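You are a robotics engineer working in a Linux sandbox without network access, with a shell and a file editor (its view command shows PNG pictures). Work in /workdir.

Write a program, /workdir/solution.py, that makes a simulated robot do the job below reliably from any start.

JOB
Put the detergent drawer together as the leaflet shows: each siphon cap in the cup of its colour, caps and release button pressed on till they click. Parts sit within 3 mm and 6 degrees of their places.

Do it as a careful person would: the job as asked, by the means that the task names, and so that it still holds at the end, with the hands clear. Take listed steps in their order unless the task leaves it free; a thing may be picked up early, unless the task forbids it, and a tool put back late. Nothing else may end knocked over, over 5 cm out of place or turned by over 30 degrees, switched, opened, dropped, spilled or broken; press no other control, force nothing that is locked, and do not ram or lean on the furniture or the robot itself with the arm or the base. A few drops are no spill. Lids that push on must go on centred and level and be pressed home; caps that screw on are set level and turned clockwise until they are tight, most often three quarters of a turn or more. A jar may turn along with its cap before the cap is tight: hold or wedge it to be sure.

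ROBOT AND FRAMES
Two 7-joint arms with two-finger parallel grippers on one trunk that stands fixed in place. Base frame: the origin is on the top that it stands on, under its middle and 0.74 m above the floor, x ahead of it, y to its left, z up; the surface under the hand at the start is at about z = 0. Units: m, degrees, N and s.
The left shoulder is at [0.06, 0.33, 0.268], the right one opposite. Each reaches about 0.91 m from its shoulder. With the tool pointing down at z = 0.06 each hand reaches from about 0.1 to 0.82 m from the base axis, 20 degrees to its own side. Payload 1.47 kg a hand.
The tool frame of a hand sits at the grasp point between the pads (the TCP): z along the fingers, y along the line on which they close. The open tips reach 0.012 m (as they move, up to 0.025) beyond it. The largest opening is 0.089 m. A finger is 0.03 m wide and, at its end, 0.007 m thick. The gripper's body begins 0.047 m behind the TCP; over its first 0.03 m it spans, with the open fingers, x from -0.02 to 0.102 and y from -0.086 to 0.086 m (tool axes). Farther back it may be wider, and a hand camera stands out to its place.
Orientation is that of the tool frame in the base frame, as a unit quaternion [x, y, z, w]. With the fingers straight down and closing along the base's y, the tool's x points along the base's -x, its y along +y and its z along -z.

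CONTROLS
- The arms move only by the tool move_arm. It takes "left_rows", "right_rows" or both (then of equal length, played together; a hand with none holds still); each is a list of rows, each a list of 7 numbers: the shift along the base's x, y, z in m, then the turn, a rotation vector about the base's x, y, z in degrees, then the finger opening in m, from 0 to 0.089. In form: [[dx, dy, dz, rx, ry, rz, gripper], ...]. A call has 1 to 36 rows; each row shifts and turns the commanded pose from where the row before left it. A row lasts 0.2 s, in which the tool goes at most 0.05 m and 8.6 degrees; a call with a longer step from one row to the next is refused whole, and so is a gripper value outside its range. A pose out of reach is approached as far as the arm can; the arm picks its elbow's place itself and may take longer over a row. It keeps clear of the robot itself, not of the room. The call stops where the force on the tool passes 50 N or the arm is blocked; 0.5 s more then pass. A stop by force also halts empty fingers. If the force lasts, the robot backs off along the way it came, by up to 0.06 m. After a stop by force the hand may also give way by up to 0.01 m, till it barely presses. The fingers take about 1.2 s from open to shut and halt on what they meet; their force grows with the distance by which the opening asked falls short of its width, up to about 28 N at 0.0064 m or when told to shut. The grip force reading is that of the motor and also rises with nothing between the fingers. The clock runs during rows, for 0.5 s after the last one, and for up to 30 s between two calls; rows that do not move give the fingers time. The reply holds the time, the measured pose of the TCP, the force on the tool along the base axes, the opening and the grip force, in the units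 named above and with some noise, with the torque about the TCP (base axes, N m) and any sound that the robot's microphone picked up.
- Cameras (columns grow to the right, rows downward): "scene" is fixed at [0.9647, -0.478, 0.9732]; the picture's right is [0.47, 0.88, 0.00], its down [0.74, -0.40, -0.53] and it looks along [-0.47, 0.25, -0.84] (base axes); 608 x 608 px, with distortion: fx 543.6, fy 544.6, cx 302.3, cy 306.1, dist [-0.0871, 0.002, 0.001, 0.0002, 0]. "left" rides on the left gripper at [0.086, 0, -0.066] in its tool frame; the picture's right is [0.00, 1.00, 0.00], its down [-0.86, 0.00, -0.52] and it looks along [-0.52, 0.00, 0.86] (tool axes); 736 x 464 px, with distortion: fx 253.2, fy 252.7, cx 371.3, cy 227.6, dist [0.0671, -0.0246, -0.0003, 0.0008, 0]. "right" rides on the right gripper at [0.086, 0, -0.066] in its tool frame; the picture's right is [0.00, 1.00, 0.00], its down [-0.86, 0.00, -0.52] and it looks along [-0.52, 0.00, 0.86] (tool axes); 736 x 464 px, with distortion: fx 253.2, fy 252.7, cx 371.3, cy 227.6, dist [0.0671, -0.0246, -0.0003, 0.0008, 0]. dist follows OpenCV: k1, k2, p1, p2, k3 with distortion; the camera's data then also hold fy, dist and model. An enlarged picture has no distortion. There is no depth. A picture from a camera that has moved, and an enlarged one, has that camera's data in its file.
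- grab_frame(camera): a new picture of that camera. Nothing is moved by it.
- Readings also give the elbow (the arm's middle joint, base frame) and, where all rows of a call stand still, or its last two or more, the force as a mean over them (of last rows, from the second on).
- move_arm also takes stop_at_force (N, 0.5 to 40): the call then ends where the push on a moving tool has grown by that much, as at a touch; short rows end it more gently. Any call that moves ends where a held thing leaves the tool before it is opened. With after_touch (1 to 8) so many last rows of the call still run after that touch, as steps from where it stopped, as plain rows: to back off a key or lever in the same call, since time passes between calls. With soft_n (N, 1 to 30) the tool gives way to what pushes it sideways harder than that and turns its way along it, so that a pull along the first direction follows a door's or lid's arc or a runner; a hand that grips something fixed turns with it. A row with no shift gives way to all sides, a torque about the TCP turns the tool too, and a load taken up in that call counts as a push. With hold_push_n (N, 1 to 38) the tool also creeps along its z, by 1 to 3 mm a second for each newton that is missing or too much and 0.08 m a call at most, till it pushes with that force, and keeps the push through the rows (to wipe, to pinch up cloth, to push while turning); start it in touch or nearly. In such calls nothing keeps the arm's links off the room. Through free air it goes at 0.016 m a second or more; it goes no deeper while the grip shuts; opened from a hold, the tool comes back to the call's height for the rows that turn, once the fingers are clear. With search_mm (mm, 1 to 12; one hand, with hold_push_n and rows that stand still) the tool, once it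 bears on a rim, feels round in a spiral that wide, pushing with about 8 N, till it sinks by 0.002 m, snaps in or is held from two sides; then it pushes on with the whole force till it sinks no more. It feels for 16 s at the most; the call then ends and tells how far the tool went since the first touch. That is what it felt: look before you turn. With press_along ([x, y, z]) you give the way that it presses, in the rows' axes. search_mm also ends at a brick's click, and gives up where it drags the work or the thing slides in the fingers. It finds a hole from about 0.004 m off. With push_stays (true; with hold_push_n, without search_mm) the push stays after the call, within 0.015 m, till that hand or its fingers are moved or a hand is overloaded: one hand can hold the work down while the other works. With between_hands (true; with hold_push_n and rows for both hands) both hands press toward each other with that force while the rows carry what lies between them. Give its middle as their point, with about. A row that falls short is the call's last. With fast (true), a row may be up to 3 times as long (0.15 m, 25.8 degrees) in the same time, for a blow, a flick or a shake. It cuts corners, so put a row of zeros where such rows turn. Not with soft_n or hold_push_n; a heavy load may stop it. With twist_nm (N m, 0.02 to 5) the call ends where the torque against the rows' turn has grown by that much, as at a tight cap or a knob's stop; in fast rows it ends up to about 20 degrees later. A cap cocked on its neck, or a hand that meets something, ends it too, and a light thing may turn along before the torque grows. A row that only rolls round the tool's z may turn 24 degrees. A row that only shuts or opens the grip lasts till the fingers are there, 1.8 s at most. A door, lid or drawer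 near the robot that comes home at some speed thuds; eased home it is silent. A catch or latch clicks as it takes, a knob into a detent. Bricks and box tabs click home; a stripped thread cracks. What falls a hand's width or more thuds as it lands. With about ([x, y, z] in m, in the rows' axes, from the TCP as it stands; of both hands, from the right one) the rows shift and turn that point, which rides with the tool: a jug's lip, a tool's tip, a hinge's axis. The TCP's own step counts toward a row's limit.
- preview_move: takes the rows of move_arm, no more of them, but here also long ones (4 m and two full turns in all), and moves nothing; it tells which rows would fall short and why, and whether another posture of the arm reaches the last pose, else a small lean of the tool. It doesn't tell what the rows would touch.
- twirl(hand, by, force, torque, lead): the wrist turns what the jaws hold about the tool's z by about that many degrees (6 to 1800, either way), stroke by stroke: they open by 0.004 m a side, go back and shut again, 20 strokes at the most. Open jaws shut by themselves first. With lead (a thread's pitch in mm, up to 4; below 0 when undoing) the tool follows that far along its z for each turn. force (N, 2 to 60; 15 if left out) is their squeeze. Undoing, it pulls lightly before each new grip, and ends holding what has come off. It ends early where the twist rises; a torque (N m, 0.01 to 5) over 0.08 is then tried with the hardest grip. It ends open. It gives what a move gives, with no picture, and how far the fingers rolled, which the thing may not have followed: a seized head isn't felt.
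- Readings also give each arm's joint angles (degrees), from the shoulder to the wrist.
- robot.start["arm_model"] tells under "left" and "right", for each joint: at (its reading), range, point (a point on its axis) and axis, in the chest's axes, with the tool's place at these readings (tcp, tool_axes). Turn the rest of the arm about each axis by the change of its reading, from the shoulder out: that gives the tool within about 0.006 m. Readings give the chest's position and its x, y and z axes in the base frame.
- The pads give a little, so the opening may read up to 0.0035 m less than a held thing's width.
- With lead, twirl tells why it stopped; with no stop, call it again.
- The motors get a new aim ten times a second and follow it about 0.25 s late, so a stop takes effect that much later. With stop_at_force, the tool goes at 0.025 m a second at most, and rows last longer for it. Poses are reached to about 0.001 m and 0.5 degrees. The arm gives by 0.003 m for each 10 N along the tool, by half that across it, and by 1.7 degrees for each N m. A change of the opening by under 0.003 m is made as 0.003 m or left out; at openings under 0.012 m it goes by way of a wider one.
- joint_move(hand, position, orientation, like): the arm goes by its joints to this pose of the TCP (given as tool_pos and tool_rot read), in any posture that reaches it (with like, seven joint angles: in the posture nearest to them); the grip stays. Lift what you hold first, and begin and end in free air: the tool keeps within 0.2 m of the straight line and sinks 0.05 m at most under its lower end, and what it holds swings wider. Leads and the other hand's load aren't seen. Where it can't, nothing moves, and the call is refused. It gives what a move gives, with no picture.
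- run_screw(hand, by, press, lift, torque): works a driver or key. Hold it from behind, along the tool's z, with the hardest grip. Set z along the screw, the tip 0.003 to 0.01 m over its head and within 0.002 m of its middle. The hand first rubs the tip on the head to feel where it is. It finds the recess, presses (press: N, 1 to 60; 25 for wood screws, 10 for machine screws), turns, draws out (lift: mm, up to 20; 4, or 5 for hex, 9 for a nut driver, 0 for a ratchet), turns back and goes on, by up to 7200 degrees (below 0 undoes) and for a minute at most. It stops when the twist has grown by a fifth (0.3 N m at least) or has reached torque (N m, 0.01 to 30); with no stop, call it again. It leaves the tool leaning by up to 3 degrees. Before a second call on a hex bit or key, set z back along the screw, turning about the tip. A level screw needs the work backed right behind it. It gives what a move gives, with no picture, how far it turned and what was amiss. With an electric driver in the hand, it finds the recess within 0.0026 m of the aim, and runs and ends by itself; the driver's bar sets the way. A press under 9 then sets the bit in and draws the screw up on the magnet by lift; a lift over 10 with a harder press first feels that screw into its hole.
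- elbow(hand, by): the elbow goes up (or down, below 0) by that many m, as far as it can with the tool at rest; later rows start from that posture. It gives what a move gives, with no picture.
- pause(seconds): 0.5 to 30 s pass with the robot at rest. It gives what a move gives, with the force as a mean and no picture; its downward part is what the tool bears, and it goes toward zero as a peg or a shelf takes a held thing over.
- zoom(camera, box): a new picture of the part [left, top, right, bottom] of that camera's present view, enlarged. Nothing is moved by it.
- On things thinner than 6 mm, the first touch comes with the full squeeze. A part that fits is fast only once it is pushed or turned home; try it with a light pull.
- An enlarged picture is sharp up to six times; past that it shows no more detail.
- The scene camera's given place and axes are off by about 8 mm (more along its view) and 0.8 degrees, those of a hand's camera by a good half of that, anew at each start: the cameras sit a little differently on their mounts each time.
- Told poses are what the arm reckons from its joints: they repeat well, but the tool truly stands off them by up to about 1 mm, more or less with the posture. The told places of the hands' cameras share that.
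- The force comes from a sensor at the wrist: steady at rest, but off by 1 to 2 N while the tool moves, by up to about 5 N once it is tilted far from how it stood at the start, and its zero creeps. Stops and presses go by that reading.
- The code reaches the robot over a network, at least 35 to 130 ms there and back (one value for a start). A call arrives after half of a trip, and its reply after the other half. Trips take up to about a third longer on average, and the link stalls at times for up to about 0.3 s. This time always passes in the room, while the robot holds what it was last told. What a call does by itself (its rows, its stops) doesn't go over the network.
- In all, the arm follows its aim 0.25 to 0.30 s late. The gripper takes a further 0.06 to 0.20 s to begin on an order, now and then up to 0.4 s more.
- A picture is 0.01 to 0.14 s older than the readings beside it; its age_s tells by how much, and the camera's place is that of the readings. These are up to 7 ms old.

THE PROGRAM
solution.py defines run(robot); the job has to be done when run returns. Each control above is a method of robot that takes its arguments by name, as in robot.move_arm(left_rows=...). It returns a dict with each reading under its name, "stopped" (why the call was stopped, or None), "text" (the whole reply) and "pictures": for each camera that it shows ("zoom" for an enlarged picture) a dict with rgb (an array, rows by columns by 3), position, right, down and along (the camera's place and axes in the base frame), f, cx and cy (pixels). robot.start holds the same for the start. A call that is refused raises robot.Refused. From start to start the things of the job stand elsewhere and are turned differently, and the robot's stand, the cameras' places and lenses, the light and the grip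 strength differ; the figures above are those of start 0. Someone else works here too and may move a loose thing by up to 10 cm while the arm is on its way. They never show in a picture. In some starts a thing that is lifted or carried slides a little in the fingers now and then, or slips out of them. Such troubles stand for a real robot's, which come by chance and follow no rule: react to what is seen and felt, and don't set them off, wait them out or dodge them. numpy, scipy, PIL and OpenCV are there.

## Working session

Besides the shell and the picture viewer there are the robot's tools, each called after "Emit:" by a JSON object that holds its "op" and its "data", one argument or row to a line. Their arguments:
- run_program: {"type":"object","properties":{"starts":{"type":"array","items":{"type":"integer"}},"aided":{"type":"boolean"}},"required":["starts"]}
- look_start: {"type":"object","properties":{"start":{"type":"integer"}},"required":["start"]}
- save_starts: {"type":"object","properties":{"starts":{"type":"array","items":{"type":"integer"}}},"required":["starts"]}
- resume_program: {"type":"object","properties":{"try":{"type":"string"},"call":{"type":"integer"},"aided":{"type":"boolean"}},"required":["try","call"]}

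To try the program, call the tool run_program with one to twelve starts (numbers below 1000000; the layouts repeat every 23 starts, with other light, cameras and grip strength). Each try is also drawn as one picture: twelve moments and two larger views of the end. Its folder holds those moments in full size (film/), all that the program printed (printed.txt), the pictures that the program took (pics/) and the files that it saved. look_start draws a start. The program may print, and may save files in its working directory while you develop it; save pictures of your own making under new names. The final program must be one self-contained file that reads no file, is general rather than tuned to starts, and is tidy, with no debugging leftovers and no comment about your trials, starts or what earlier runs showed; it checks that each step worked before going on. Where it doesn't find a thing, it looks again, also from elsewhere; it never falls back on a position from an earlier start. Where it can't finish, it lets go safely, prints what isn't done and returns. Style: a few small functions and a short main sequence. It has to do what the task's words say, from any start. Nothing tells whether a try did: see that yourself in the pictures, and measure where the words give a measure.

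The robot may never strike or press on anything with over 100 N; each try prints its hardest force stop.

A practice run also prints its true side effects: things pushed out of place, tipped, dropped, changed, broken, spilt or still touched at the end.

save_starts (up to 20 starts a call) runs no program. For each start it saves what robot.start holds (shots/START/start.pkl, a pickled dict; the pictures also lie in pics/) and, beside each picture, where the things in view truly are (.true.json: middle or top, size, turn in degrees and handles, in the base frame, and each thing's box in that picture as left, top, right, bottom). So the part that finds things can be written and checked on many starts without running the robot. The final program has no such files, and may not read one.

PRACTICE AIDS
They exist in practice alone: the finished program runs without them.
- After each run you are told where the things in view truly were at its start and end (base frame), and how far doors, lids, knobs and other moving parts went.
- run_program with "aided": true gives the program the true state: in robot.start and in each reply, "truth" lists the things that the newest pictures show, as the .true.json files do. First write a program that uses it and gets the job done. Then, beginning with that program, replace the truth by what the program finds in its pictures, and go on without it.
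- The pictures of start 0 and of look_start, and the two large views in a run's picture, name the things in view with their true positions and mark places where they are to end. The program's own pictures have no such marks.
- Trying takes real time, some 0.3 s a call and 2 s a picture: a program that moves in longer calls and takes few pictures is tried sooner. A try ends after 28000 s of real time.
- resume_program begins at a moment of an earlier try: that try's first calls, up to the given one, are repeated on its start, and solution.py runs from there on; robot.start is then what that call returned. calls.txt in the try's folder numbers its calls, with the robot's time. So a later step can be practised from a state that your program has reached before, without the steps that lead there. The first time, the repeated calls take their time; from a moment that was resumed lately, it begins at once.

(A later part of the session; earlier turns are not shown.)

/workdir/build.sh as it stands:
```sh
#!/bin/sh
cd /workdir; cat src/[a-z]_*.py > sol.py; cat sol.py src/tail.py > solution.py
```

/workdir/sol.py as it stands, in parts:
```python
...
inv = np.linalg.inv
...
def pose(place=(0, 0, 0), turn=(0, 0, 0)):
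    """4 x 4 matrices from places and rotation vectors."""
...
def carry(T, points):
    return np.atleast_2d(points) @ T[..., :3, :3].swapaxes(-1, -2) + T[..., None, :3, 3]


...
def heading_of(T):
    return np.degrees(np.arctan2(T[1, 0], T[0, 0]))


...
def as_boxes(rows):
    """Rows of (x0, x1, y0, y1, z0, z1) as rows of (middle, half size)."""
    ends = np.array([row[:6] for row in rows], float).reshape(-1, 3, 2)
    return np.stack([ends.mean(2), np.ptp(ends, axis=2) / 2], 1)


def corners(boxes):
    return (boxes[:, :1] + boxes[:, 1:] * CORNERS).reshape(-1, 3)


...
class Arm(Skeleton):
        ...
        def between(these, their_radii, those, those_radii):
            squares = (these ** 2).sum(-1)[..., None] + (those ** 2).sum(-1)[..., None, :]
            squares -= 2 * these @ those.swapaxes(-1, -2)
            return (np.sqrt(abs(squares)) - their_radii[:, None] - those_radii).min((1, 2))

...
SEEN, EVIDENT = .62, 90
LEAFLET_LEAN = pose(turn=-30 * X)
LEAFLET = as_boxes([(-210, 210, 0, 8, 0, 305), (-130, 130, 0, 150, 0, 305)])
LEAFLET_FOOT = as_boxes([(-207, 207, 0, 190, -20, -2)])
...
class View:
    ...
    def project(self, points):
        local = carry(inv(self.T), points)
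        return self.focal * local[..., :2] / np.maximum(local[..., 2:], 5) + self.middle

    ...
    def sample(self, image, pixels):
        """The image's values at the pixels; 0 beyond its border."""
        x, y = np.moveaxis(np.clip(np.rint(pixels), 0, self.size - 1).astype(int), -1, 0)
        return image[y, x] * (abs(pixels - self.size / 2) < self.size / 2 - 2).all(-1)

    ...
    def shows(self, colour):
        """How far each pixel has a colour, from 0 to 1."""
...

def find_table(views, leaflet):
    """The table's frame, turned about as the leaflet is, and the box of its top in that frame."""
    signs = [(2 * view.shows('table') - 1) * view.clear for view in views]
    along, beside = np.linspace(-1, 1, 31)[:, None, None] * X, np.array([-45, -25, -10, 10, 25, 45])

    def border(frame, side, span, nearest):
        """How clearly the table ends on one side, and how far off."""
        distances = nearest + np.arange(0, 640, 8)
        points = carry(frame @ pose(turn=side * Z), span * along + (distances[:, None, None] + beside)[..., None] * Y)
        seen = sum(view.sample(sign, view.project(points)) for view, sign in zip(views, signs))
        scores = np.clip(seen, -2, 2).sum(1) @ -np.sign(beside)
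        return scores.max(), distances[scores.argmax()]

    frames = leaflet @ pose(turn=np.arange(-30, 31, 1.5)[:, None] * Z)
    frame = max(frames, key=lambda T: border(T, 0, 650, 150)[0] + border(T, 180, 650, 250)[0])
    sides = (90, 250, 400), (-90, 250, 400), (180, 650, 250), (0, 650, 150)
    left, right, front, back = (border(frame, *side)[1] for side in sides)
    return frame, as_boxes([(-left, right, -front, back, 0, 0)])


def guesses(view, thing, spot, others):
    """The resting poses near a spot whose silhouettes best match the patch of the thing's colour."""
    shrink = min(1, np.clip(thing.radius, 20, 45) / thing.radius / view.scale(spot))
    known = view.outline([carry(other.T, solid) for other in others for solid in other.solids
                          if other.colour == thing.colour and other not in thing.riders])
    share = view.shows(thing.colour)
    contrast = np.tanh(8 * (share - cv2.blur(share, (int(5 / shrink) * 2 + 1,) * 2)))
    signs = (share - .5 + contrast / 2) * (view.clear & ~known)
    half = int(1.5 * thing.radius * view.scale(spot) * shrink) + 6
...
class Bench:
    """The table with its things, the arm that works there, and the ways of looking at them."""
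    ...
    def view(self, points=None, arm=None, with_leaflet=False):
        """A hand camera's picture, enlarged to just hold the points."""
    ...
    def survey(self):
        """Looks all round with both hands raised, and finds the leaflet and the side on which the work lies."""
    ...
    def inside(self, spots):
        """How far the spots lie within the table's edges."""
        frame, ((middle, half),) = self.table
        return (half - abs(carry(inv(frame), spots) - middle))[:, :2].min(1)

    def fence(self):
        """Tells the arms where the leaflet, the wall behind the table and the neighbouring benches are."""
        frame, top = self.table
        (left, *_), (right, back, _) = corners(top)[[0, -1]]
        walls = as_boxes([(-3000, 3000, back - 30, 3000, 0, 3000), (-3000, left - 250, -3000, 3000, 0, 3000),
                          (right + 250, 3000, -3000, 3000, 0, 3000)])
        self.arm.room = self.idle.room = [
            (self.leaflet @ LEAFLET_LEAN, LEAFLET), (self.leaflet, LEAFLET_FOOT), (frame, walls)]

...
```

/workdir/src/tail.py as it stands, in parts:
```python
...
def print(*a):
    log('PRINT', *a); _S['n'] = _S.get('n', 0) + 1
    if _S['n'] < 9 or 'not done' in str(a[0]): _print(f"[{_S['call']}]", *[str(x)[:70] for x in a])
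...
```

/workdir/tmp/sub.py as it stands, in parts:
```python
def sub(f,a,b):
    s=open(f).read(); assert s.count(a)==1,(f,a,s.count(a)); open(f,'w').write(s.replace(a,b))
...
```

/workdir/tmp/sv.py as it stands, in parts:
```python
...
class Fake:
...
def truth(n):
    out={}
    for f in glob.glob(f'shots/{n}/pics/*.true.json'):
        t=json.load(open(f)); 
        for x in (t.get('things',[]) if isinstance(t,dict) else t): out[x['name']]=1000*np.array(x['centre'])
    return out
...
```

View /workdir/tmp/v.png

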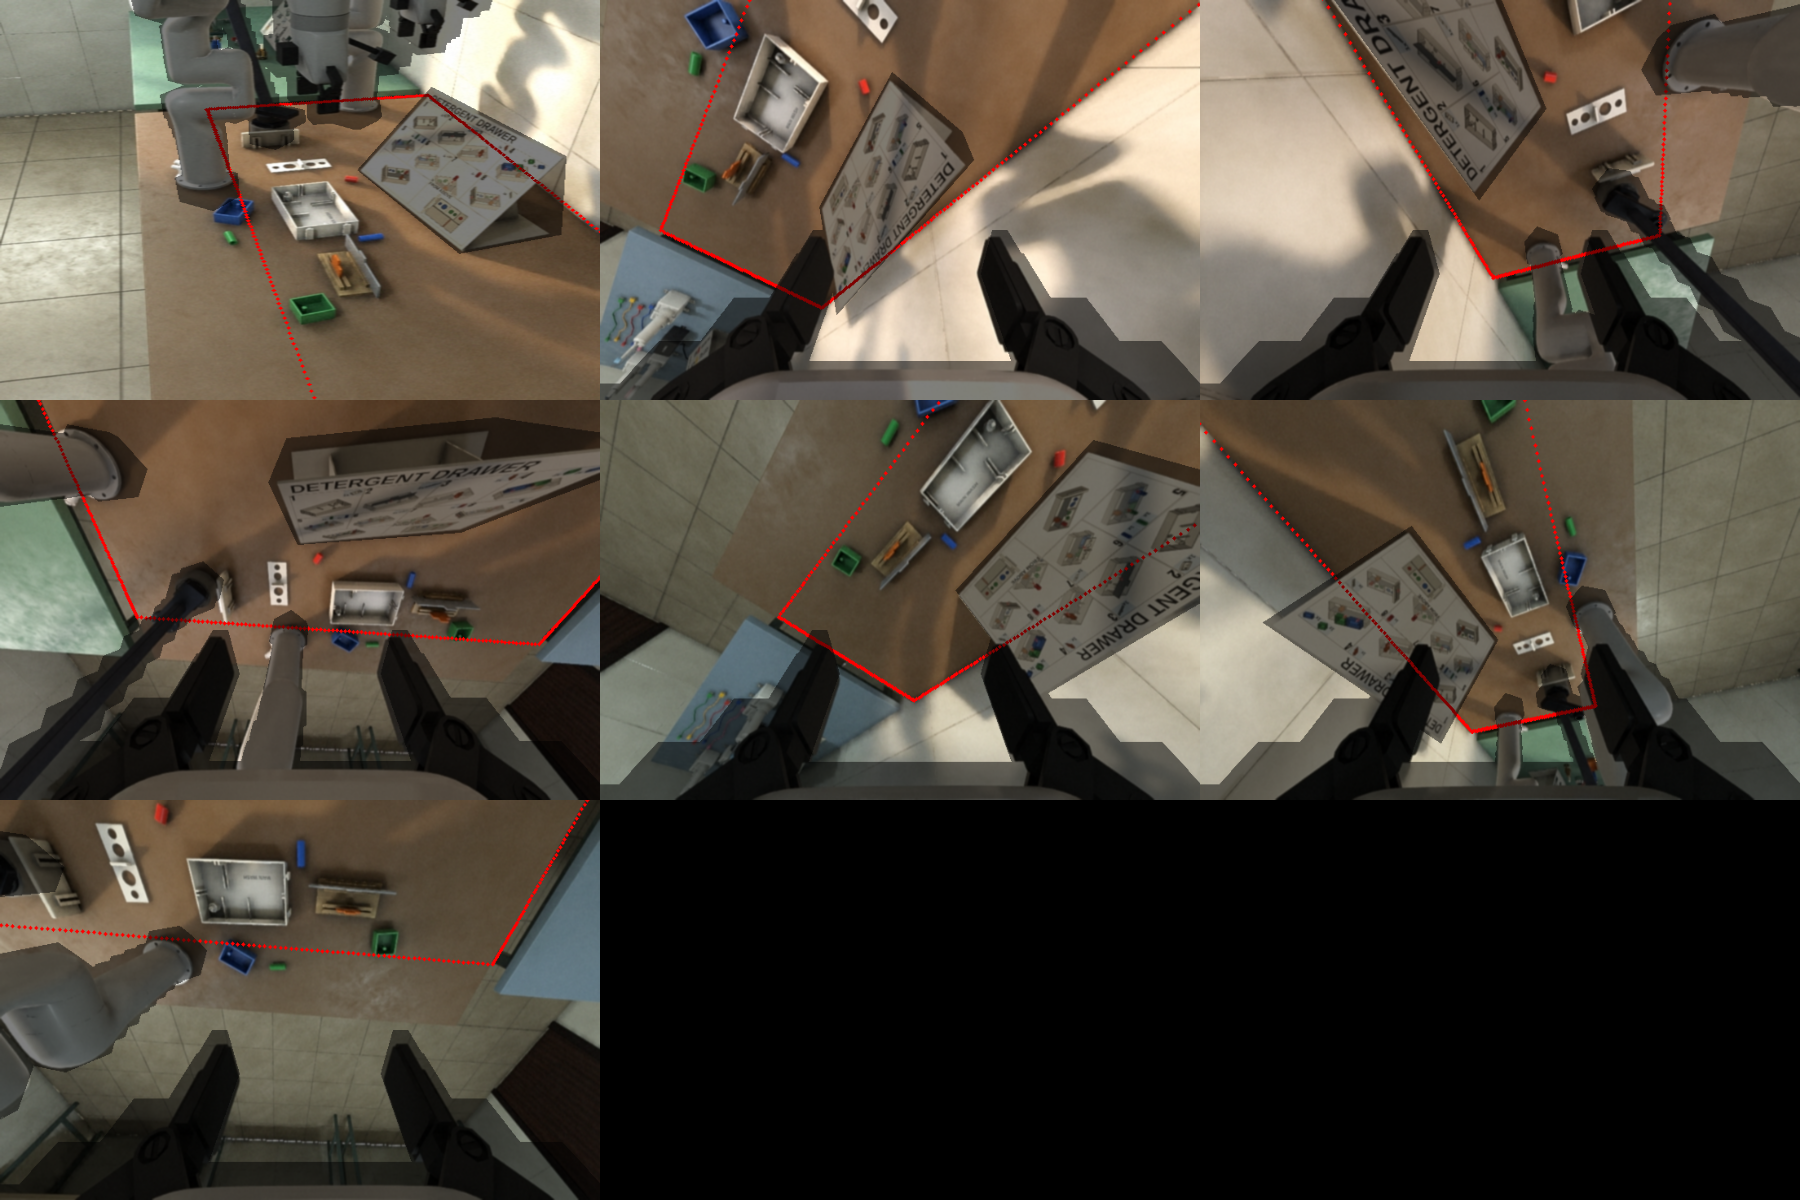

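Emit:
{"op": "save_starts", "data": {
  "starts": [326,342,343,340,325,329,327,331,337,341,323]
}}

```text
shots/326: start.pkl, pics/000_scene.true.json, pics/000_right.true.json, pics/000_left.true.json
shots/342: start.pkl, pics/000_scene.true.json, pics/000_right.true.json, pics/000_left.true.json
shots/343: start.pkl, pics/000_scene.true.json, pics/000_right.true.json, pics/000_left.true.json
shots/340: start.pkl, pics/000_scene.true.json, pics/000_right.true.json, pics/000_left.true.json
shots/325: start.pkl, pics/000_scene.true.json, pics/000_right.true.json, pics/000_left.true.json
shots/329: start.pkl, pics/000_scene.true.json, pics/000_right.true.json, pics/000_left.true.json
shots/327: start.pkl, pics/000_scene.true.json, pics/000_right.true.json, pics/000_left.true.json
shots/331: start.pkl, pics/000_scene.true.json, pics/000_right.true.json, pics/000_left.true.json
shots/337: start.pkl, pics/000_scene.true.json, pics/000_right.true.json, pics/000_left.true.json
shots/341: start.pkl, pics/000_scene.true.json, pics/000_right.true.json, pics/000_left.true.json
shots/323: start.pkl, pics/000_scene.true.json, pics/000_right.true.json, pics/000_left.true.json
```

```bash
cd /workdir; ls shots | tr '\n' ' '; ls runs | tail -70 | tr '\n' ' '; grep -n "inside\|self.table\|bench.table" src/*.py
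```

```text
0 1 10 11 12 14 15 16 17 18 19 2 20 21 22 23 231 24 240 244 246 248 25 252 253 254 255 256 257 258 259 260 29 3 300 301 302 303 304 305 306 307 308 309 310 311 312 313 314 315 316 317 318 319 320 321 322 323 325 326 327 329 33 331 332 337 340 341 342 343 36 4 43 46 5 59 6 7 8 9 033_start240 034_start240 035_start240 036_start231 036_start241 036_start242 036_start244 036_start245 036_start246 036_start247 036_start248 036_start249 036_start250 036_start251 037_start248 038_start231 038_start246 039_start231 039_start246 041_start231 041_start244 041_start248 041_start252 041_start253 041_start254 041_start255 041_start256 041_start257 041_start258 041_start259 041_start260 042_start300 042_start301 042_start302 042_start303 042_start304 042_start305 042_start306 042_start307 042_start308 042_start309 042_start310 042_start311 043_start312 043_start313 043_start314 043_start315 043_start316 043_start317 043_start318 043_start319 043_start320 043_start321 043_start322 044_start318 044_start319 047_start318 048_start318 049_start323 049_start325 049_start326 049_start327 049_start329 049_start331 049_start332 049_start337 049_start340 049_start341 049_start342 049_start343 src/d_scene.py:15:        self.leaflet, self.table, self.overview = None, None, []
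src/d_scene.py:114:        self.table = find_table(self.overview, self.leaflet)
src/d_scene.py:117:                 if self.inside(spot) > 0]
src/d_scene.py:123:    def inside(self, spots):
src/d_scene.py:125:        frame, ((middle, half),) = self.table
src/d_scene.py:130:        frame, top = self.table
src/d_scene.py:214:        return self.inside(spot)[0] < 20 or spot[0] < -120 or any(
src/e_plan.py:230:        spots = spots[bench.inside(spots) > self.part.radius + 100]
```

```bash
cd /workdir; cat > tmp/tb2.py <<'E'
from sv import *
Bench.park=lambda s,spots:None
def find_table2(views, leaflet):
    signs = [(2 * view.shows('table') - 1) * view.clear for view in views]
    along, beside = np.linspace(-1, 1, 31)[:, None, None] * X, np.array([-45, -25, -10, 10, 25, 45])
    shifts = np.arange(-400, 401, 8)
    def centred(frame, side, span, half):
        scores = 0
        for way in (1, -1):
            offsets = (shifts[:, None, None] + way * (half + beside))[..., None] * Y
            points = carry(frame @ pose(turn=side * Z), span * along + offsets)
            seen = sum(view.sample(sign, view.project(points)) for view, sign in zip(views, signs))
            scores += np.clip(seen, -2, 2).sum(1) @ -np.sign(beside)
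        return scores.max(), frame @ pose(turn=side * Z) @ pose(shifts[scores.argmax()] * Y) @ pose(turn=-side * Z)
    frames = leaflet @ pose(turn=np.arange(-30, 31, 1.5)[:, None] * Z)
    sc, frame = max((centred(T, 0, 650, 422) for T in frames), key=lambda e: e[0])
    sc2, frame = centred(frame, 90, 350, 720)
    return frame, sc, sc2
for d in sorted(glob.glob('runs/04[1239]_start*')):
    r=Fake(d); b=Bench(r); b.survey(); tr=truth(r.n)
    fr,top=b.table; c=corners(top)[[0,-1]]
    f2,s1,s2=find_table2(b.overview,b.leaflet)
    mid=carry(fr,top[0,0])[0]
    ins=min((np.array([720,422])-abs(carry(inv(f2),v)[0,:2])).min() for k,v in tr.items() if k!='leaflet')
    print(r.n,r.n%23,(c[1]-c[0])[:2],mid[:2].round(),round(heading_of(fr),1),'|',f2[:2,3].round(),round(heading_of(f2),1),int(s1),int(s2),'leaf',carry(inv(f2),b.leaflet[:3,3])[0,:2].round(),'min inside',ins.round(),flush=True)
E
timeout 570 python3 tmp/tb2.py
```

```text
231 1 [1416.  848.] [425. 236.] -134.6 | [429. 237.] -134.6 474 333 leaf [-96.  80.] min inside 238.0
244 14 [1440.  848.] [ 400. -205.] -45.1 | [ 402. -204.] -45.1 535 483 leaf [ 8. 80.] min inside 176.0
248 18 [1416.  840.] [ 400. -210.] -45.6 | [ 401. -203.] -45.6 636 548 leaf [-8. 64.] min inside 161.0
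252 22 [1424.  840.] [425. 235.] -133.8 | [430. 222.] -135.3 471 429 leaf [-40. 112.] min inside 157.0
253 0 [1440.  856.] [ 308. -360.] 134.7 | [ 309. -358.] 134.7 448 550 leaf [-96.  88.] min inside 119.0
254 1 [1424.  840.] [426. 229.] -134.3 | [424. 230.] -134.3 576 451 leaf [-104.   80.] min inside 191.0
255 2 [1440.  848.] [ 368. -171.] -44.5 | [ 369. -170.] -44.5 402 441 leaf [  0. 120.] min inside 170.0
256 3 [1456.  848.] [364. 163.] -135.6 | [365. 161.] -135.6 519 458 leaf [-168.   72.] min inside 194.0
257 4 [1432.  848.] [ 407. -286.] -45.1 | [ 411. -287.] -45.1 470 409 leaf [-160.   72.] min inside 171.0
258 5 [1440.  856.] [ 398. -202.] -45.1 | [ 397. -204.] -45.1 483 477 leaf [ 24. 104.] min inside 87.0
259 6 [1424.  840.] [339. 267.] -90.2 | [337. 267.] -90.2 481 420 leaf [  8. 128.] min inside 166.0
260 7 [1440.  848.] [433. 235.] -135.6 | [435. 234.] -135.6 563 518 leaf [16. 72.] min inside 184.0
300 1 [1440.  840.] [432. 234.] -134.8 | [431. 236.] -134.8 451 525 leaf [-104.   80.] min inside 234.0
301 2 [1432.  840.] [ 363. -160.] -44.6 | [ 358. -159.] -44.6 517 394 leaf [ 24. 120.] min inside 170.0
302 3 [1424.  848.] [355. 164.] -135.2 | [350. 157.] -135.2 537 450 leaf [-184.   80.] min inside 200.0
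303 4 [1440.  856.] [ 405. -273.] -44.6 | [ 403. -275.] -44.6 597 567 leaf [-144.   72.] min inside 166.0
304 5 [1456.  856.] [ 398. -212.] -44.8 | [ 408. -213.] -44.8 581 517 leaf [  8. 112.] min inside 85.0
305 6 [1432.  832.] [340. 271.] -90.5 | [342. 275.] -90.5 483 523 leaf [  8. 120.] min inside 159.0
306 7 [1440.  848.] [434. 230.] -135.4 | [436. 228.] -135.4 615 481 leaf [ 8. 72.] min inside 179.0
307 8 [1456.  856.] [ 403. -276.] -44.4 | [ 401. -277.] -44.4 577 491 leaf [-32. 112.] min inside 158.0
308 9 [1448.  856.] [ 398. -208.] -44.0 | [ 406. -207.] -44.0 451 485 leaf [-72.  96.] min inside 93.0
309 10 [1440.  848.] [ 402. -275.] -44.7 | [ 404. -274.] -44.7 573 453 leaf [24. 96.] min inside 157.0
310 11 [1440.  832.] [ 398. -199.] -45.8 | [ 401. -199.] -44.3 540 461 leaf [ 8. 96.] min inside 92.0
311 12 [1440.  848.] [ 306. -355.] 135.0 | [ 305. -356.] 135.0 388 523 leaf [-104.   80.] min inside 110.0
312 13 [1448.  840.] [ 368. -172.] -44.8 | [ 363. -170.] -44.8 570 608 leaf [-16. 104.] min inside 208.0
313 14 [1432.  840.] [ 402. -207.] -44.7 | [ 403. -211.] -44.7 607 444 leaf [ 0. 88.] min inside 179.0
314 15 [1416.  856.] [363. 231.] -134.8 | [359. 230.] -134.8 543 385 leaf [-24. 104.] min inside 188.0
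315 16 [1440.  848.] [426. 232.] -135.2 | [427. 230.] -135.2 484 442 leaf [ 64. 104.] min inside 192.0
316 17 [1440.  840.] [ 403. -277.] -45.5 | [ 407. -273.] -45.5 512 417 leaf [ 32. 104.] min inside 202.0
317 18 [1464.  856.] [ 404. -203.] -45.5 | [ 411. -213.] -45.5 522 341 leaf [-24.  64.] min inside 161.0
318 19 [1488.  856.] [437. 232.] -135.5 | [424. 222.] -135.5 510 292 leaf [80. 96.] min inside 137.0
319 20 [1448.  848.] [ 436. -236.] -45.8 | [ 440. -238.] -45.8 476 486 leaf [-80.  88.] min inside 112.0
320 21 [1440.  848.] [ 399. -284.] -45.7 | [ 400. -282.] -45.7 654 602 leaf [-32. 128.] min inside 74.0
321 22 [1424.  832.] [429. 230.] -134.3 | [436. 234.] -134.3 457 468 leaf [-24. 120.] min inside 165.0
322 0 [1456.  856.] [ 303. -359.] 134.5 | [ 304. -357.] 134.5 455 486 leaf [-104.   88.] min inside 117.0
323 1 [1440.  856.] [433. 235.] -136.2 | [432. 233.] -134.7 480 517 leaf [-96.  80.] min inside 232.0
325 3 [1448.  848.] [365. 160.] -135.7 | [360. 156.] -134.2 474 385 leaf [-184.   72.] min inside 188.0
326 4 [1432.  848.] [ 400. -278.] -45.6 | [ 398. -274.] -45.6 574 564 leaf [-136.   72.] min inside 171.0
327 5 [1440.  848.] [ 407. -210.] -44.7 | [ 406. -218.] -46.2 424 551 leaf [  8. 112.] min inside 95.0
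329 7 [1432.  840.] [435. 232.] -135.5 | [437. 236.] -135.5 473 497 leaf [16. 80.] min inside 184.0
331 9 [1424.  840.] [ 398. -202.] -45.3 | [ 397. -203.] -45.3 576 573 leaf [-72.  96.] min inside 102.0
332 10 [1432.  640.] [ 473. -198.] -45.9 | [ 404. -274.] -44.4 407 362 leaf [24. 96.] min inside 157.0
337 15 [1456.  848.] [350. 223.] -135.3 | [357. 227.] -135.3 500 461 leaf [-32. 112.] min inside 187.0
340 18 [1416.  840.] [ 406. -215.] -44.4 | [ 407. -208.] -44.4 613 372 leaf [-16.  64.] min inside 156.0
341 19 [1472.  856.] [420. 226.] -134.9 | [430. 239.] -134.9 619 453 leaf [104. 104.] min inside 147.0
342 20 [1440.  840.] [ 433. -238.] -44.8 | [ 431. -240.] -44.8 536 502 leaf [-80. 104.] min inside 115.0
343 21 [1456.  856.] [ 409. -276.] -44.7 | [ 419. -277.] -44.7 481 481 leaf [-48. 120.] min inside 59.0
```

```bash
cd /workdir; cp -r src src_bak_049; cat > tmp/e.py <<'E'
from sub import *
between(C,"def find_table(views, leaflet):","def guesses(",'''def find_table(views, leaflet):
    """The pose of the middle of the table's top, turned about as the leaflet is."""
    signs = [(2 * view.shows('table') - 1) * view.clear for view in views]
    along, beside = np.linspace(-.9, .9, 31)[:, None, None], np.array([-45, -25, -10, 10, 25, 45])
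    shifts = np.arange(-400, 401, 8)

    def centred(frame, way, other):
        """How clearly the table ends on both sides along a way, and the frame shifted midway between those ends."""
        scores = 0
        for side in (1, -1):
            offsets = shifts[:, None, None, None] + side * (TABLE @ way + beside[:, None])
            points = carry(frame, offsets * way + along * TABLE * other)
            seen = sum(view.sample(sign, view.project(points)) for view, sign in zip(views, signs))
            scores += np.clip(seen, -2, 2).sum(1) @ -np.sign(beside)
        return scores.max(), frame @ pose(shifts[scores.argmax()] * way)

    frames = leaflet @ pose(turn=np.arange(-30, 31, 1.5)[:, None] * Z)
    _, frame = max((centred(T, Y, X) for T in frames), key=lambda entry: entry[0])
    return centred(frame, X, Y)[1]


''')
sub(C,"LEAFLET_LEAN = pose(turn=-30 * X)\n","TABLE = np.array([720, 422, 0])  # half its length and depth\nLEAFLET_LEAN = pose(turn=-30 * X)\n")
sub(D,'''        frame, ((middle, half),) = self.table
        return (half - abs(carry(inv(frame), spots) - middle))[:, :2].min(1)
''','''        return (TABLE - abs(carry(inv(self.table), spots)))[:, :2].min(1)
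''')
sub(D,'''        frame, top = self.table
        (left, *_), (right, back, _) = corners(top)[[0, -1]]
        walls = as_boxes([(-3000, 3000, back - 30, 3000, 0, 3000), (-3000, left - 250, -3000, 3000, 0, 3000),
                          (right + 250, 3000, -3000, 3000, 0, 3000)])
''','''        end, back, _ = TABLE + [250, -30, 0]
        walls = as_boxes([(-3000, 3000, back, 3000, 0, 3000), (-3000, -end, -3000, 3000, 0, 3000),
                          (end, 3000, -3000, 3000, 0, 3000)])
''')
sub(D,"(self.leaflet, LEAFLET_FOOT), (frame, walls)]","(self.leaflet, LEAFLET_FOOT), (self.table, walls)]")
E
cat tmp/sub.py; python3 tmp/e.py; ./build.sh; grep -n "table" src/tail.py; sed -n '/^def find_table/,/^def guesses/p' sol.py
cat > tmp/tb3.py <<'E'
from sv import *
Bench.park=lambda s,spots:None
for d in sorted(glob.glob('runs/04[39]_start*')):
    r=Fake(d); b=Bench(r); b.survey(); tr=truth(r.n)
    print(r.n,r.n%23,b.table[:2,3].round(),round(heading_of(b.table),1),min(b.inside(v)[0] for k,v in tr.items() if k!='leaflet').round(),b.arm.side,flush=True)
E
timeout 500 python3 tmp/tb3.py
```

```text
def sub(f,a,b):
    s=open(f).read(); assert s.count(a)==1,(f,a,s.count(a)); open(f,'w').write(s.replace(a,b))
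def between(f,a,b,new):
    s=open(f).read(); i=s.index(a); j=s.index(b,i+1) if b else len(s); open(f,'w').write(s[:i]+new+s[j:])
A,B,C,D,E,F,TL=['/workdir/src/'+n+'.py' for n in('a_base','b_robot','c_vision','d_scene','e_plan','f_job','tail')]
130:    simple = lambda o: {k: v for k, v in vars(o).items() if k in ('T', 'known', 'astray', 'bias', 'camera', 'mount', 'cast', 'opening', 'room', 'lens', 'leaflet', 'table', 'spread', 'scene_box')}
def find_table(views, leaflet):
    """The pose of the middle of the table's top, turned about as the leaflet is."""
    signs = [(2 * view.shows('table') - 1) * view.clear for view in views]
    along, beside = np.linspace(-.9, .9, 31)[:, None, None], np.array([-45, -25, -10, 10, 25, 45])
    shifts = np.arange(-400, 401, 8)

    def centred(frame, way, other):
        """How clearly the table ends on both sides along a way, and the frame shifted midway between those ends."""
        scores = 0
        for side in (1, -1):
            offsets = shifts[:, None, None, None] + side * (TABLE @ way + beside[:, None])
            points = carry(frame, offsets * way + along * TABLE * other)
            seen = sum(view.sample(sign, view.project(points)) for view, sign in zip(views, signs))
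            scores += np.clip(seen, -2, 2).sum(1) @ -np.sign(beside)
        return scores.max(), frame @ pose(shifts[scores.argmax()] * way)

    frames = leaflet @ pose(turn=np.arange(-30, 31, 1.5)[:, None] * Z)
    _, frame = max((centred(T, Y, X) for T in frames), key=lambda entry: entry[0])
    return centred(frame, X, Y)[1]


def guesses(view, thing, spot, others):
312 13 [ 363. -171.] -44.6 209.0 right
313 14 [ 403. -210.] -44.7 178.0 right
314 15 [365. 235.] -133.8 190.0 left
315 16 [428. 229.] -135.1 192.0 left
316 17 [ 408. -274.] -45.4 202.0 right
317 18 [ 406. -208.] -45.7 162.0 right
318 19 [429. 227.] -135.5 137.0 left
319 20 [ 440. -238.] -45.8 112.0 right
320 21 [ 400. -282.] -45.7 74.0 right
321 22 [435. 234.] -134.3 165.0 left
322 0 [ 300. -352.] 134.7 117.0 right
323 1 [432. 234.] -134.9 232.0 left
325 3 [360. 156.] -134.1 188.0 left
326 4 [ 399. -274.] -45.5 171.0 right
327 5 [ 402. -214.] -45.1 91.0 right
329 7 [437. 236.] -135.6 184.0 left
331 9 [ 400. -207.] -44.8 101.0 right
332 10 [ 403. -271.] -45.7 158.0 right
337 15 [357. 227.] -135.0 188.0 left
340 18 [ 405. -206.] -45.6 160.0 right
341 19 [420. 228.] -135.1 146.0 left
342 20 [ 438. -236.] -45.0 109.0 right
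343 21 [ 418. -277.] -45.0 59.0 right
```

```bash
cd /workdir; W=200 tmp/lg 049_start341 | grep -n -v "FACE\|IDENTIFY" | sed -n 40,135p
```

```text
51:[28 45 156] rec divider q0.46 e-39 c[720.7 548.4 36.1] yaw147.4 z[0.0, 0.01, 1.0] ERR[477.7 537.4 0.1] yaw-122.0 tilt0
52:[28 45 157] rec front q0.93 e413 c[699. 556.9 28.5] yaw-122.5 z[-0.0, -0.0, 1.0] ERR[-1. -1.1 -0.5] yaw-123.0 tilt0
54:[29 49 164] joint_move l dq1.1 q[25 -26 28 131 12 73 -43] -> p [250.6 23.2 275.8] F [0.2 -0.2 -0.1] w88.7 g0.1 
56:[30 49 168] rec divider q0.75 e268 c[243.5 10.2 35.7] yaw58.7 z[0.0, -0.0, 1.0] ERR[0.5 -0.8 -0.3] yaw-122.0 tilt0
58:[31 49 170] rec flap q0.66 e42 c[205.3 32.1 34.7] yaw58.8 z[0.0, 0.0, 1.0] ERR[0.3 -1.9 -0.3] yaw-32.0 tilt0
60:[32 52 174] joint_move l dq1.0 q[-2 13 0 93 0 74 -47] -> p [600.5 348.8 275.9] F [0.1 -0.1 0.2] w88.7 g0.0 
62:[33 52 178] rec blue cup nothing
63:[33 52 178] rec blue cap q0.88 e126 c[604.6 351.7 8.5] yaw148.6 z[-0.87, 0.49, -0.0] ERR[-0.4 -0.3 0.5] yaw-29.0 tilt90
65:[34 55 184] joint_move l dq0.9 q[22 -20 10 120 8 78 -39] -> p [365.1 97.6 326.1] F [0. -0.4 0.] w88.7 g0.0 
66:[35 57 189] joint_move l dq0.7 q[47 -51 20 146 16 83 -32] -> p [118.1 89.4 277.3] F [0.1 -0.1 -0.1] w88.7 g0.1 
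68:[36 57 193] rec blue cup q0.94 e451 c[113.6 91.2 15.6] yaw23.3 z[-0.0, 0.0, 1.0] ERR[0.6 -0.8 -0.4] yaw23.0 tilt0
70:[37 59 197] joint_move l dq0.6 q[25 -66 0 154 0 92 -20] -> p [211.5 258.6 277.] F [0. -0.3 -0.2] w88.7 g0.1 
72:[38 59 200] rec green cup q0.89 e366 c[207.7 260.9 15.5] yaw-107.3 z[0.0, 0.01, 1.0] ERR[-0.3 -1.1 -0.5] yaw-108.0 tilt0
73:[38 59 200] rec green cap q0.67 e49 c[181.1 264.3 8.] yaw-107.1 z[0.3, 0.95, 0.0] ERR[81.1 327.3 -0.] yaw-46.0 tilt90
75:[39 64 208] joint_move l dq3.3 q[80 -16 3 125 1 71 38] -> p [102.8 -62.1 277.] F [0.3 -0.1 -0.2] w88.7 g0.0 
77:[40 64 211] rec green cap q0.87 e122 c[100.1 -64.8 8.5] yaw-44.5 z[-0.69, 0.72, 0.0] ERR[0.1 -1.8 0.5] yaw-46.0 tilt90
79:[41 67 216] joint_move l dq1.3 q[36 8 3 95 0 77 16] -> p [467.4 5.2 302.6] F [0.1 -0.1 -0.2] w88.7 g0.2 
80:[42 68 221] joint_move l dq0.8 q[-7 33 -1 64 1 84 -8] -> p [682.8 405.7 277.7] F [0.1 -0.1 -0.1] w88.7 g0.1 
82:[43 68 223] rec button q0.98 e112 c[688. 411.3 9.2] yaw31.0 z[0.84, 0.54, -0.0] ERR[0. -0.7 0.2] yaw-147.0 tilt90
83:[43 68 223] FIT_PART divider
84:[43 68 223] PICK_UP
85:[43 68 223] APPROACH
86:[44 75 240] joint_move l dq5.5 q[31 -3 10 118 -2 63 12] -> p [417.3 29.4 249.3] F [-0.2 0. -0.2] w88.7 g0.1 
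87:[45 77 245] joint_move l dq2.5 q[58 -12 2 146 1 46 28] -> p [243.9 12.2 134.7] F [0.1 0.1 -0.3] w88.7 g0.1 
88:[45 77 245] LOOK divider
90:[46 77 247] rec divider q0.94 e385 c[243.5 9.8 35.] yaw58.7 z[0.0, -0.0, 1.0] ERR[0.5 -1.2 -1.] yaw-122.0 tilt0
91:[46 77 247] fit divider q0.96 e395 c[243.2 9.8 34.5] yaw58.7 z[0.01, -0.0, 1.0] d[-0.3 -0.4 -1.2] r[0.1 0.3 0.] ERR[0.2 -1.2 -1.5] yaw-122.0 tilt0
92:[46 77 247] fit divider q0.95 e384 c[243.4 9.8 34.8] yaw58.7 z[0.01, -0.0, 1.0] d[-0.1 -0.4 -0.9] r[0.1 0.3 -0.] ERR[0.4 -1.2 -1.2] yaw-122.0 tilt0
93:[48 80 253] mv l n4 d[-0.7 -0.8 -39.8] r[0.2 0.3 -0.2] o40.0 -> p [243.1 11.9 95.5] F [0.2 0.1 -0.3] w40.3 g0.0 
94:[49 80 254] fit divider q0.94 e391 c[243.3 10. 34.5] yaw58.7 z[0.01, -0.0, 1.0] d[0. 0.2 -0.] ERR[0.3 -1. -1.5] yaw-122.0 tilt0
95:[50 82 258] mv l n6 d[-0.1 -0.8 -21.9] r[0.1 0. 0.1] o40.0 saf=5 -> p [242.5 11.3 73.9] F [0.5 0.1 0.3] w40.3 g0.1 
96:[51 83 263] mv l n1 d[0. 0. 0.] o0.0 -> p [242.7 11. 74.6] F [0.4 -0.8 1.9] w31.9 g27.7 
97:[52 85 270] mv l n6 d[0. 0. 82.6] o0.0 -> p [242.5 11.3 156.1] F [0.5 -0.1 -0.4] w31.9 g27.5 
98:[53 85 271] fit divider q0.86 e362 c[243.2 9.4 116.3] yaw58.8 z[0.01, -0.0, 1.0] d[0.5 -0.9 -0.7] r[0.1 0.3 0.2] ERR[0.2 -0.6 -1.7] yaw-122.0 tilt0
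99:[53 85 271] fit divider q0.86 e371 c[243.2 9.4 116.2] yaw58.8 z[0.01, -0.0, 1.0] d[0.4 -0.8 3.2] r[0.1 0.2 0.2] ERR[0.2 -0.6 -1.8] yaw-122.0 tilt0
100:[53 85 271] fit divider q0.86 e362 c[243.1 9.2 116.2] yaw58.7 z[0.01, -0.01, 1.0] d[0.3 -1. -0.8] r[0.2 0.2 0.1] ERR[0.1 -0.8 -1.8] yaw-122.0 tilt0
101:[53 85 272] fit divider q0.83 e347 c[242.5 8.2 116.2] yaw58.1 z[0.0, -0.02, 1.0] d[-0.3 -2.1 -0.7] r[0.8 -0.2 -0.5] ERR[-0.5 -1.8 -1.8] yaw-122.0 tilt0
102:[53 85 272] grasp w 32.0 cost 2.5 onward 0.4 lean 0.0
103:[53 85 272] INSERT divider
104:[54 86 276] joint_move l dq23.9 q[41 -15 0 145 1 51 8] LIKE[19. -17. -0. 147. 0. 50. -15.] -> p [329. 88.3 157.8] F [-1.1 -1.9 -0.2] w0.0 g19.8 heard: thud / stopped (left hand): the held thing left t
105:[54 86 276] PRINT divider: it has slipped out of the fingers
106:[54 86 276] RECOVER
107:[55 87 279] mv l n1 d[0. 0. 0.] o8.0 -> p [327.9 87.5 158.] F [0.4 -0.1 -0.3] w8.1 g0.1 
108:[56 89 283] mv l n1 d[0. 0. 0.] o89.0 -> p [327.9 87.4 157.9] F [0.5 -0.1 -0.3] w88.7 g0.1 
109:[56 89 283] RUMMAGE divider [329.6 86.3 18.]
111:[57 90 286] joint_move l dq0.9 q[43 -18 -1 142 0 55 -3] -> p [329.4 87.6 185.6] F [0.1 0.1 -0.5] w88.7 g0.0 
113:[59 94 296] joint_move l dq1.9 q[40 -18 2 142 0 55 132] -> p [329.1 86.9 184.7] F [0.3 -0.2 -0.4] w88.7 g0.1 
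115:[61 100 310] joint_move l dq0.4 q[42 -18 0 142 0 55 -93] -> p [329.1 86.8 184.8] F [0.1 0. -0.3] w88.7 g0.0 
116:[62 100 313] fit drawer q0.81 e969 c[392.7 211.8 23.2] yaw55.8 z[-0.0, -0.0, 1.0] d[-0.5 -0.1 0.2] r[0.1 -0. -0.] ERR[-0.3 -1.2 0.2] yaw56.0 tilt0
117:[62 100 313] fit drawer q0.82 e997 c[392.7 211.8 23.1] yaw55.8 z[-0.0, -0.0, 1.0] d[-0.5 -0.1 0.2] ERR[-0.3 -1.2 0.1] yaw56.0 tilt0
118:[62 100 325] UNEARTH [26, 27, 28] cpu11 divider q0.96 e1287 c[287. 43. 27.] yaw-120.5 z[0.01, -0.01, 1.0] ERR[1. -1. -1.] yaw-121.0 tilt0
119:[62 100 325] PICK_UP
120:[62 100 325] APPROACH
121:[63 115 352] joint_move l dq2.3 q[86 -14 -34 145 -11 47 -150] -> p [286.7 43.3 134.4] F [0. 0. -0.1] w88.7 g0.1 
122:[63 115 352] LOOK divider
124:[64 115 355] fit divider q0.77 e297 c[287. 43.6 26.6] yaw-120.5 z[0.01, -0.01, 1.0] d[0. 0.6 -0.4] r[-0.3 0. -0.1] ERR[1. -0.4 -1.4] yaw-121.0 tilt0
125:[64 115 355] fit divider q0.78 e311 c[287. 43.6 26.7] yaw-120.5 z[0.01, -0.01, 1.0] d[-0. 0.6 -0.3] r[-0.2 -0. -0.] ERR[1. -0.4 -1.3] yaw-121.0 tilt0
126:[66 117 358] mv l n5 d[-0. 0.9 -46.8] r[-0.3 0.2 0.1] o40.0 -> p [287. 44.4 87.7] F [0.2 -0.1 -0.1] w40.0 g0.1 
127:[67 117 360] fit divider q0.75 e232 c[287.2 43.4 27.1] yaw59.5 z[-0.0, 0.0, 1.0] d[0.2 -0.3 0.4] r[-0.6 -0.5 0.] ERR[1.2 -0.6 -0.9] yaw-121.0 tilt0
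128:[67 117 361] fit divider q0.76 e242 c[287.3 43.4 26.9] yaw59.5 z[0.0, -0.0, 1.0] d[0.3 -0.3 0.1] r[-0.3 -0.2 0.] ERR[1.3 -0.6 -1.1] yaw-121.0 tilt0
129:[68 119 364] mv l n6 d[-0.3 0.1 -21.9] r[-0.4 -0.4 0.1] o40.0 saf=5 -> p [287.5 44. 66.] F [0.3 -0.2 -0.3] w40.0 g0.1 
130:[69 120 368] mv l n1 d[0. 0. 0.] o0.0 -> p [287.7 43.7 66.5] F [-0.3 -0.2 4.] w31.9 g27.7 
131:[70 122 376] mv l n7 d[0. 0. 90.3] o0.0 -> p [287.4 44. 155.7] F [0.1 -0.3 -0.7] w31.9 g28.2 
132:[71 122 378] fit divider q0.96 e472 c[286.9 43.8 115.8] yaw59.4 z[-0.01, 0.01, 1.0] d[-0.8 0.7 -1.2] r[-0.9 -0.5 -0.] ERR[0.9 -0.2 -1.2] yaw-121.0 tilt0
133:[71 122 378] grasp w 32.0 cost 2.5 onward 0.4 lean 0.0
134:[71 122 378] INSERT divider
135:[72 125 393] joint_move l dq0.7 q[20 -18 -1 148 0 50 -16] -> p [393.2 217.6 158.6] F [0.2 0. -0.5] w31.9 g28.1 
136:[72 125 393] LINE_UP divider [0. 0. 46.]
137:[73 125 396] fit drawer q0.88 e1217 c[393.3 211.8 22.4] yaw55.9 z[-0.0, -0.0, 1.0] d[0.5 -0. -0.7] ERR[0.3 -1.2 -0.6] yaw56.0 tilt0
138:[73 125 396] fit drawer q0.88 e1213 c[393.3 211.7 22.5] yaw55.9 z[-0.0, -0.0, 1.0] d[0.5 -0. -0.6] ERR[0.3 -1.3 -0.5] yaw56.0 tilt0
139:[74 125 398] fit divider q0.90 e406 c[394.3 214.4 118.6] yaw-124.3 z[-0.0, 0.0, 1.0] d[-0.6 0. -0.4] r[-0.1 -0.2 -0.1] ERR[0.3 -1.6 -1.4] yaw56.0 tilt1
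140:[74 125 398] fit divider q0.90 e418 c[394.3 214.5 118.5] yaw-124.2 z[-0.0, 0.0, 1.0] d[-0.5 0.1 3.5] r[-0.2 -0.1 -0.] ERR[0.3 -1.5 -1.5] yaw56.0 tilt1
141:[74 125 398] fit divider q0.91 e416 c[394.2 214.4 118.5] yaw-124.3 z[-0.01, 0.0, 1.0] d[-0.6 0. -0.5] r[-0.1 -0.2 -0.1] ERR[0.2 -1.6 -1.5] yaw56.0 tilt1
142:[74 125 398] fit divider q0.89 e399 c[394.3 214.5 118.5] yaw-124.2 z[-0.0, 0.0, 1.0] d[-0.6 0.1 -0.5] r[-0.2 -0.2 -0.1] ERR[0.3 -1.5 -1.5] yaw56.0 tilt1
143:[75 127 403] mv l n3 d[1.1 0.1 -41.1] r[0.2 0.2 0.1] o0.0 -> p [395.1 217.4 118.] F [0. 0. -0.7] w31.9 g28.2 
144:[76 127 405] fit drawer q0.97 e1434 c[393.2 211.6 22.3] yaw55.9 z[-0.0, 0.0, 1.0] d[-0.1 -0.2 -0.1] r[-0.1 -0. 0.] ERR[0.2 -1.4 -0.7] yaw56.0 tilt0
145:[77 127 407] fit divider q0.89 e408 c[395.4 214. 78.] yaw-124.4 z[-0.0, -0.0, 1.0] d[-0.2 -0.3 0.] r[0.2 -0.2 -0.2] ERR[-0.6 -2. -1.] yaw56.0 tilt1
146:[77 127 407] fit divider q0.89 e418 c[395.4 214. 78.] yaw-124.4 z[-0.0, -0.0, 1.0] d[-0.2 -0.3 4.] r[0.2 -0.2 -0.2] ERR[-0.6 -2. -1.] yaw56.0 tilt1
147:[77 127 407] fit divider q0.89 e404 c[395.3 213.9 78.] yaw-124.5 z[-0.0, -0.01, 1.0] d[-0.3 -0.4 0.] r[0.2 -0.2 -0.3] ERR[-0.7 -2.1 -1.] yaw56.0 tilt1
148:[77 127 407] fit divider q0.89 e393 c[395.5 214.4 78.] yaw-124.3 z[-0.0, 0.0, 1.0] d[-0. 0.1 -0.] r[-0.1 -0.1 -0.] ERR[-0.5 -1.6 -1.] yaw56.0 tilt1
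149:[78 128 410] mv l n1 d[-0.1 0.6 -0.7] r[-0.3 0.2 0.3] o0.0 -> p [395.1 218.1 117.5] F [0.1 0. -0.6] w31.9 g27.5 
150:[78 128 410] LOWER
151:[79 130 418] mv l n20 d[0. 0. -23.] o0.0 saf=2.5 -> p [395. 218. 113.3] F [0. -0.1 -0.2] w31.9 g28.0 stopped in row 6 (left hand): force by as much as was asked; the commanded pose now lies on the row
152:[80 133 431] mv l n12 d[0. 0. 0.] o0.0 hold_push_n=2.5 press_along=[0, 0, -1] -> p [394.7 217.9 103.7] F [0.4 -0.3 -0.5] w31.9 g28.0 
153:[81 134 435] mv l n1 d[0. 0. 1.5] o0.0 -> p [394.3 218.1 106.] F [0.2 -0.1 -0.7] w31.9 g27.3 
154:[82 140 460] mv l n29 d[0. 0. -34.5] o0.0 saf=2.5 -> p [394.8 217.9 71.4] F [-0.2 -0.2 1.2] w31.9 g27.6 
155:[83 140 462] fit divider q0.81 e273 c[395.3 214.8 31.3] yaw-124.2 z[-0.0, -0.0, 1.0] d[0.5 0.1 -0.1] r[-0.2 -0.3 0.1] ERR[-0.7 -2.2 -1.7] yaw56.0 tilt1
156:[83 140 462] fit divider q0.81 e280 c[395.3 214.8 31.3] yaw-124.2 z[-0.0, -0.0, 1.0] d[0.4 0.2 3.8] r[-0.2 -0.3 0.1] ERR[-0.7 -2.2 -1.7] yaw56.0 tilt1
157:[83 140 462] fit divider q0.94 e228 c[393.1 217.9 26.6] yaw-126.5 z[-0.1, 0.01, 1.0] d[-1.7 3.3 -4.9] r[-1. -5.7 -2.4] ERR[-2.9 0.9 -6.4] yaw56.0 tilt1
158:[83 140 462] fit divider q0.90 e232 c[391.2 216.1 25.8] yaw-128.1 z[-0.12, -0.0, 0.99] d[-3.7 1.4 -5.6] r[-0.1 -6.8 -4.] ERR[-4.8 -0.9 -7.2] yaw56.0 tilt1
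159:[84 142 466] mv l n1 d[0. 0. 0.] o39.9 -> p [394.9 218.1 70.9] F [0.3 0. -0.3] w40.0 g0.0 
160:[85 143 469] mv l n4 d[0. 0. 42.9] o39.9 -> p [394.3 218.2 114.] F [0. -0.1 -0.4] w40.0 g0.2 
161:[86 145 472] mv l n1 d[0. 0. 0.] o89.0 -> p [394.1 218.1 113.9] F [0.2 0. -0.5] w88.7 g0.1 
162:[86 145 472] -> True 0.7 [0.3 -0. -0.]
163:[86 145 472] LOOK_AT_SEAT divider
164:[87 145 473] fit drawer q0.92 e1569 c[394. 212.4 22.3] yaw56.4 z[0.0, 0.0, 1.0] d[0.9 0.8 -0.] r[0. 0.1 0.5] ERR[1. -0.6 -0.7] yaw56.0 tilt0
```

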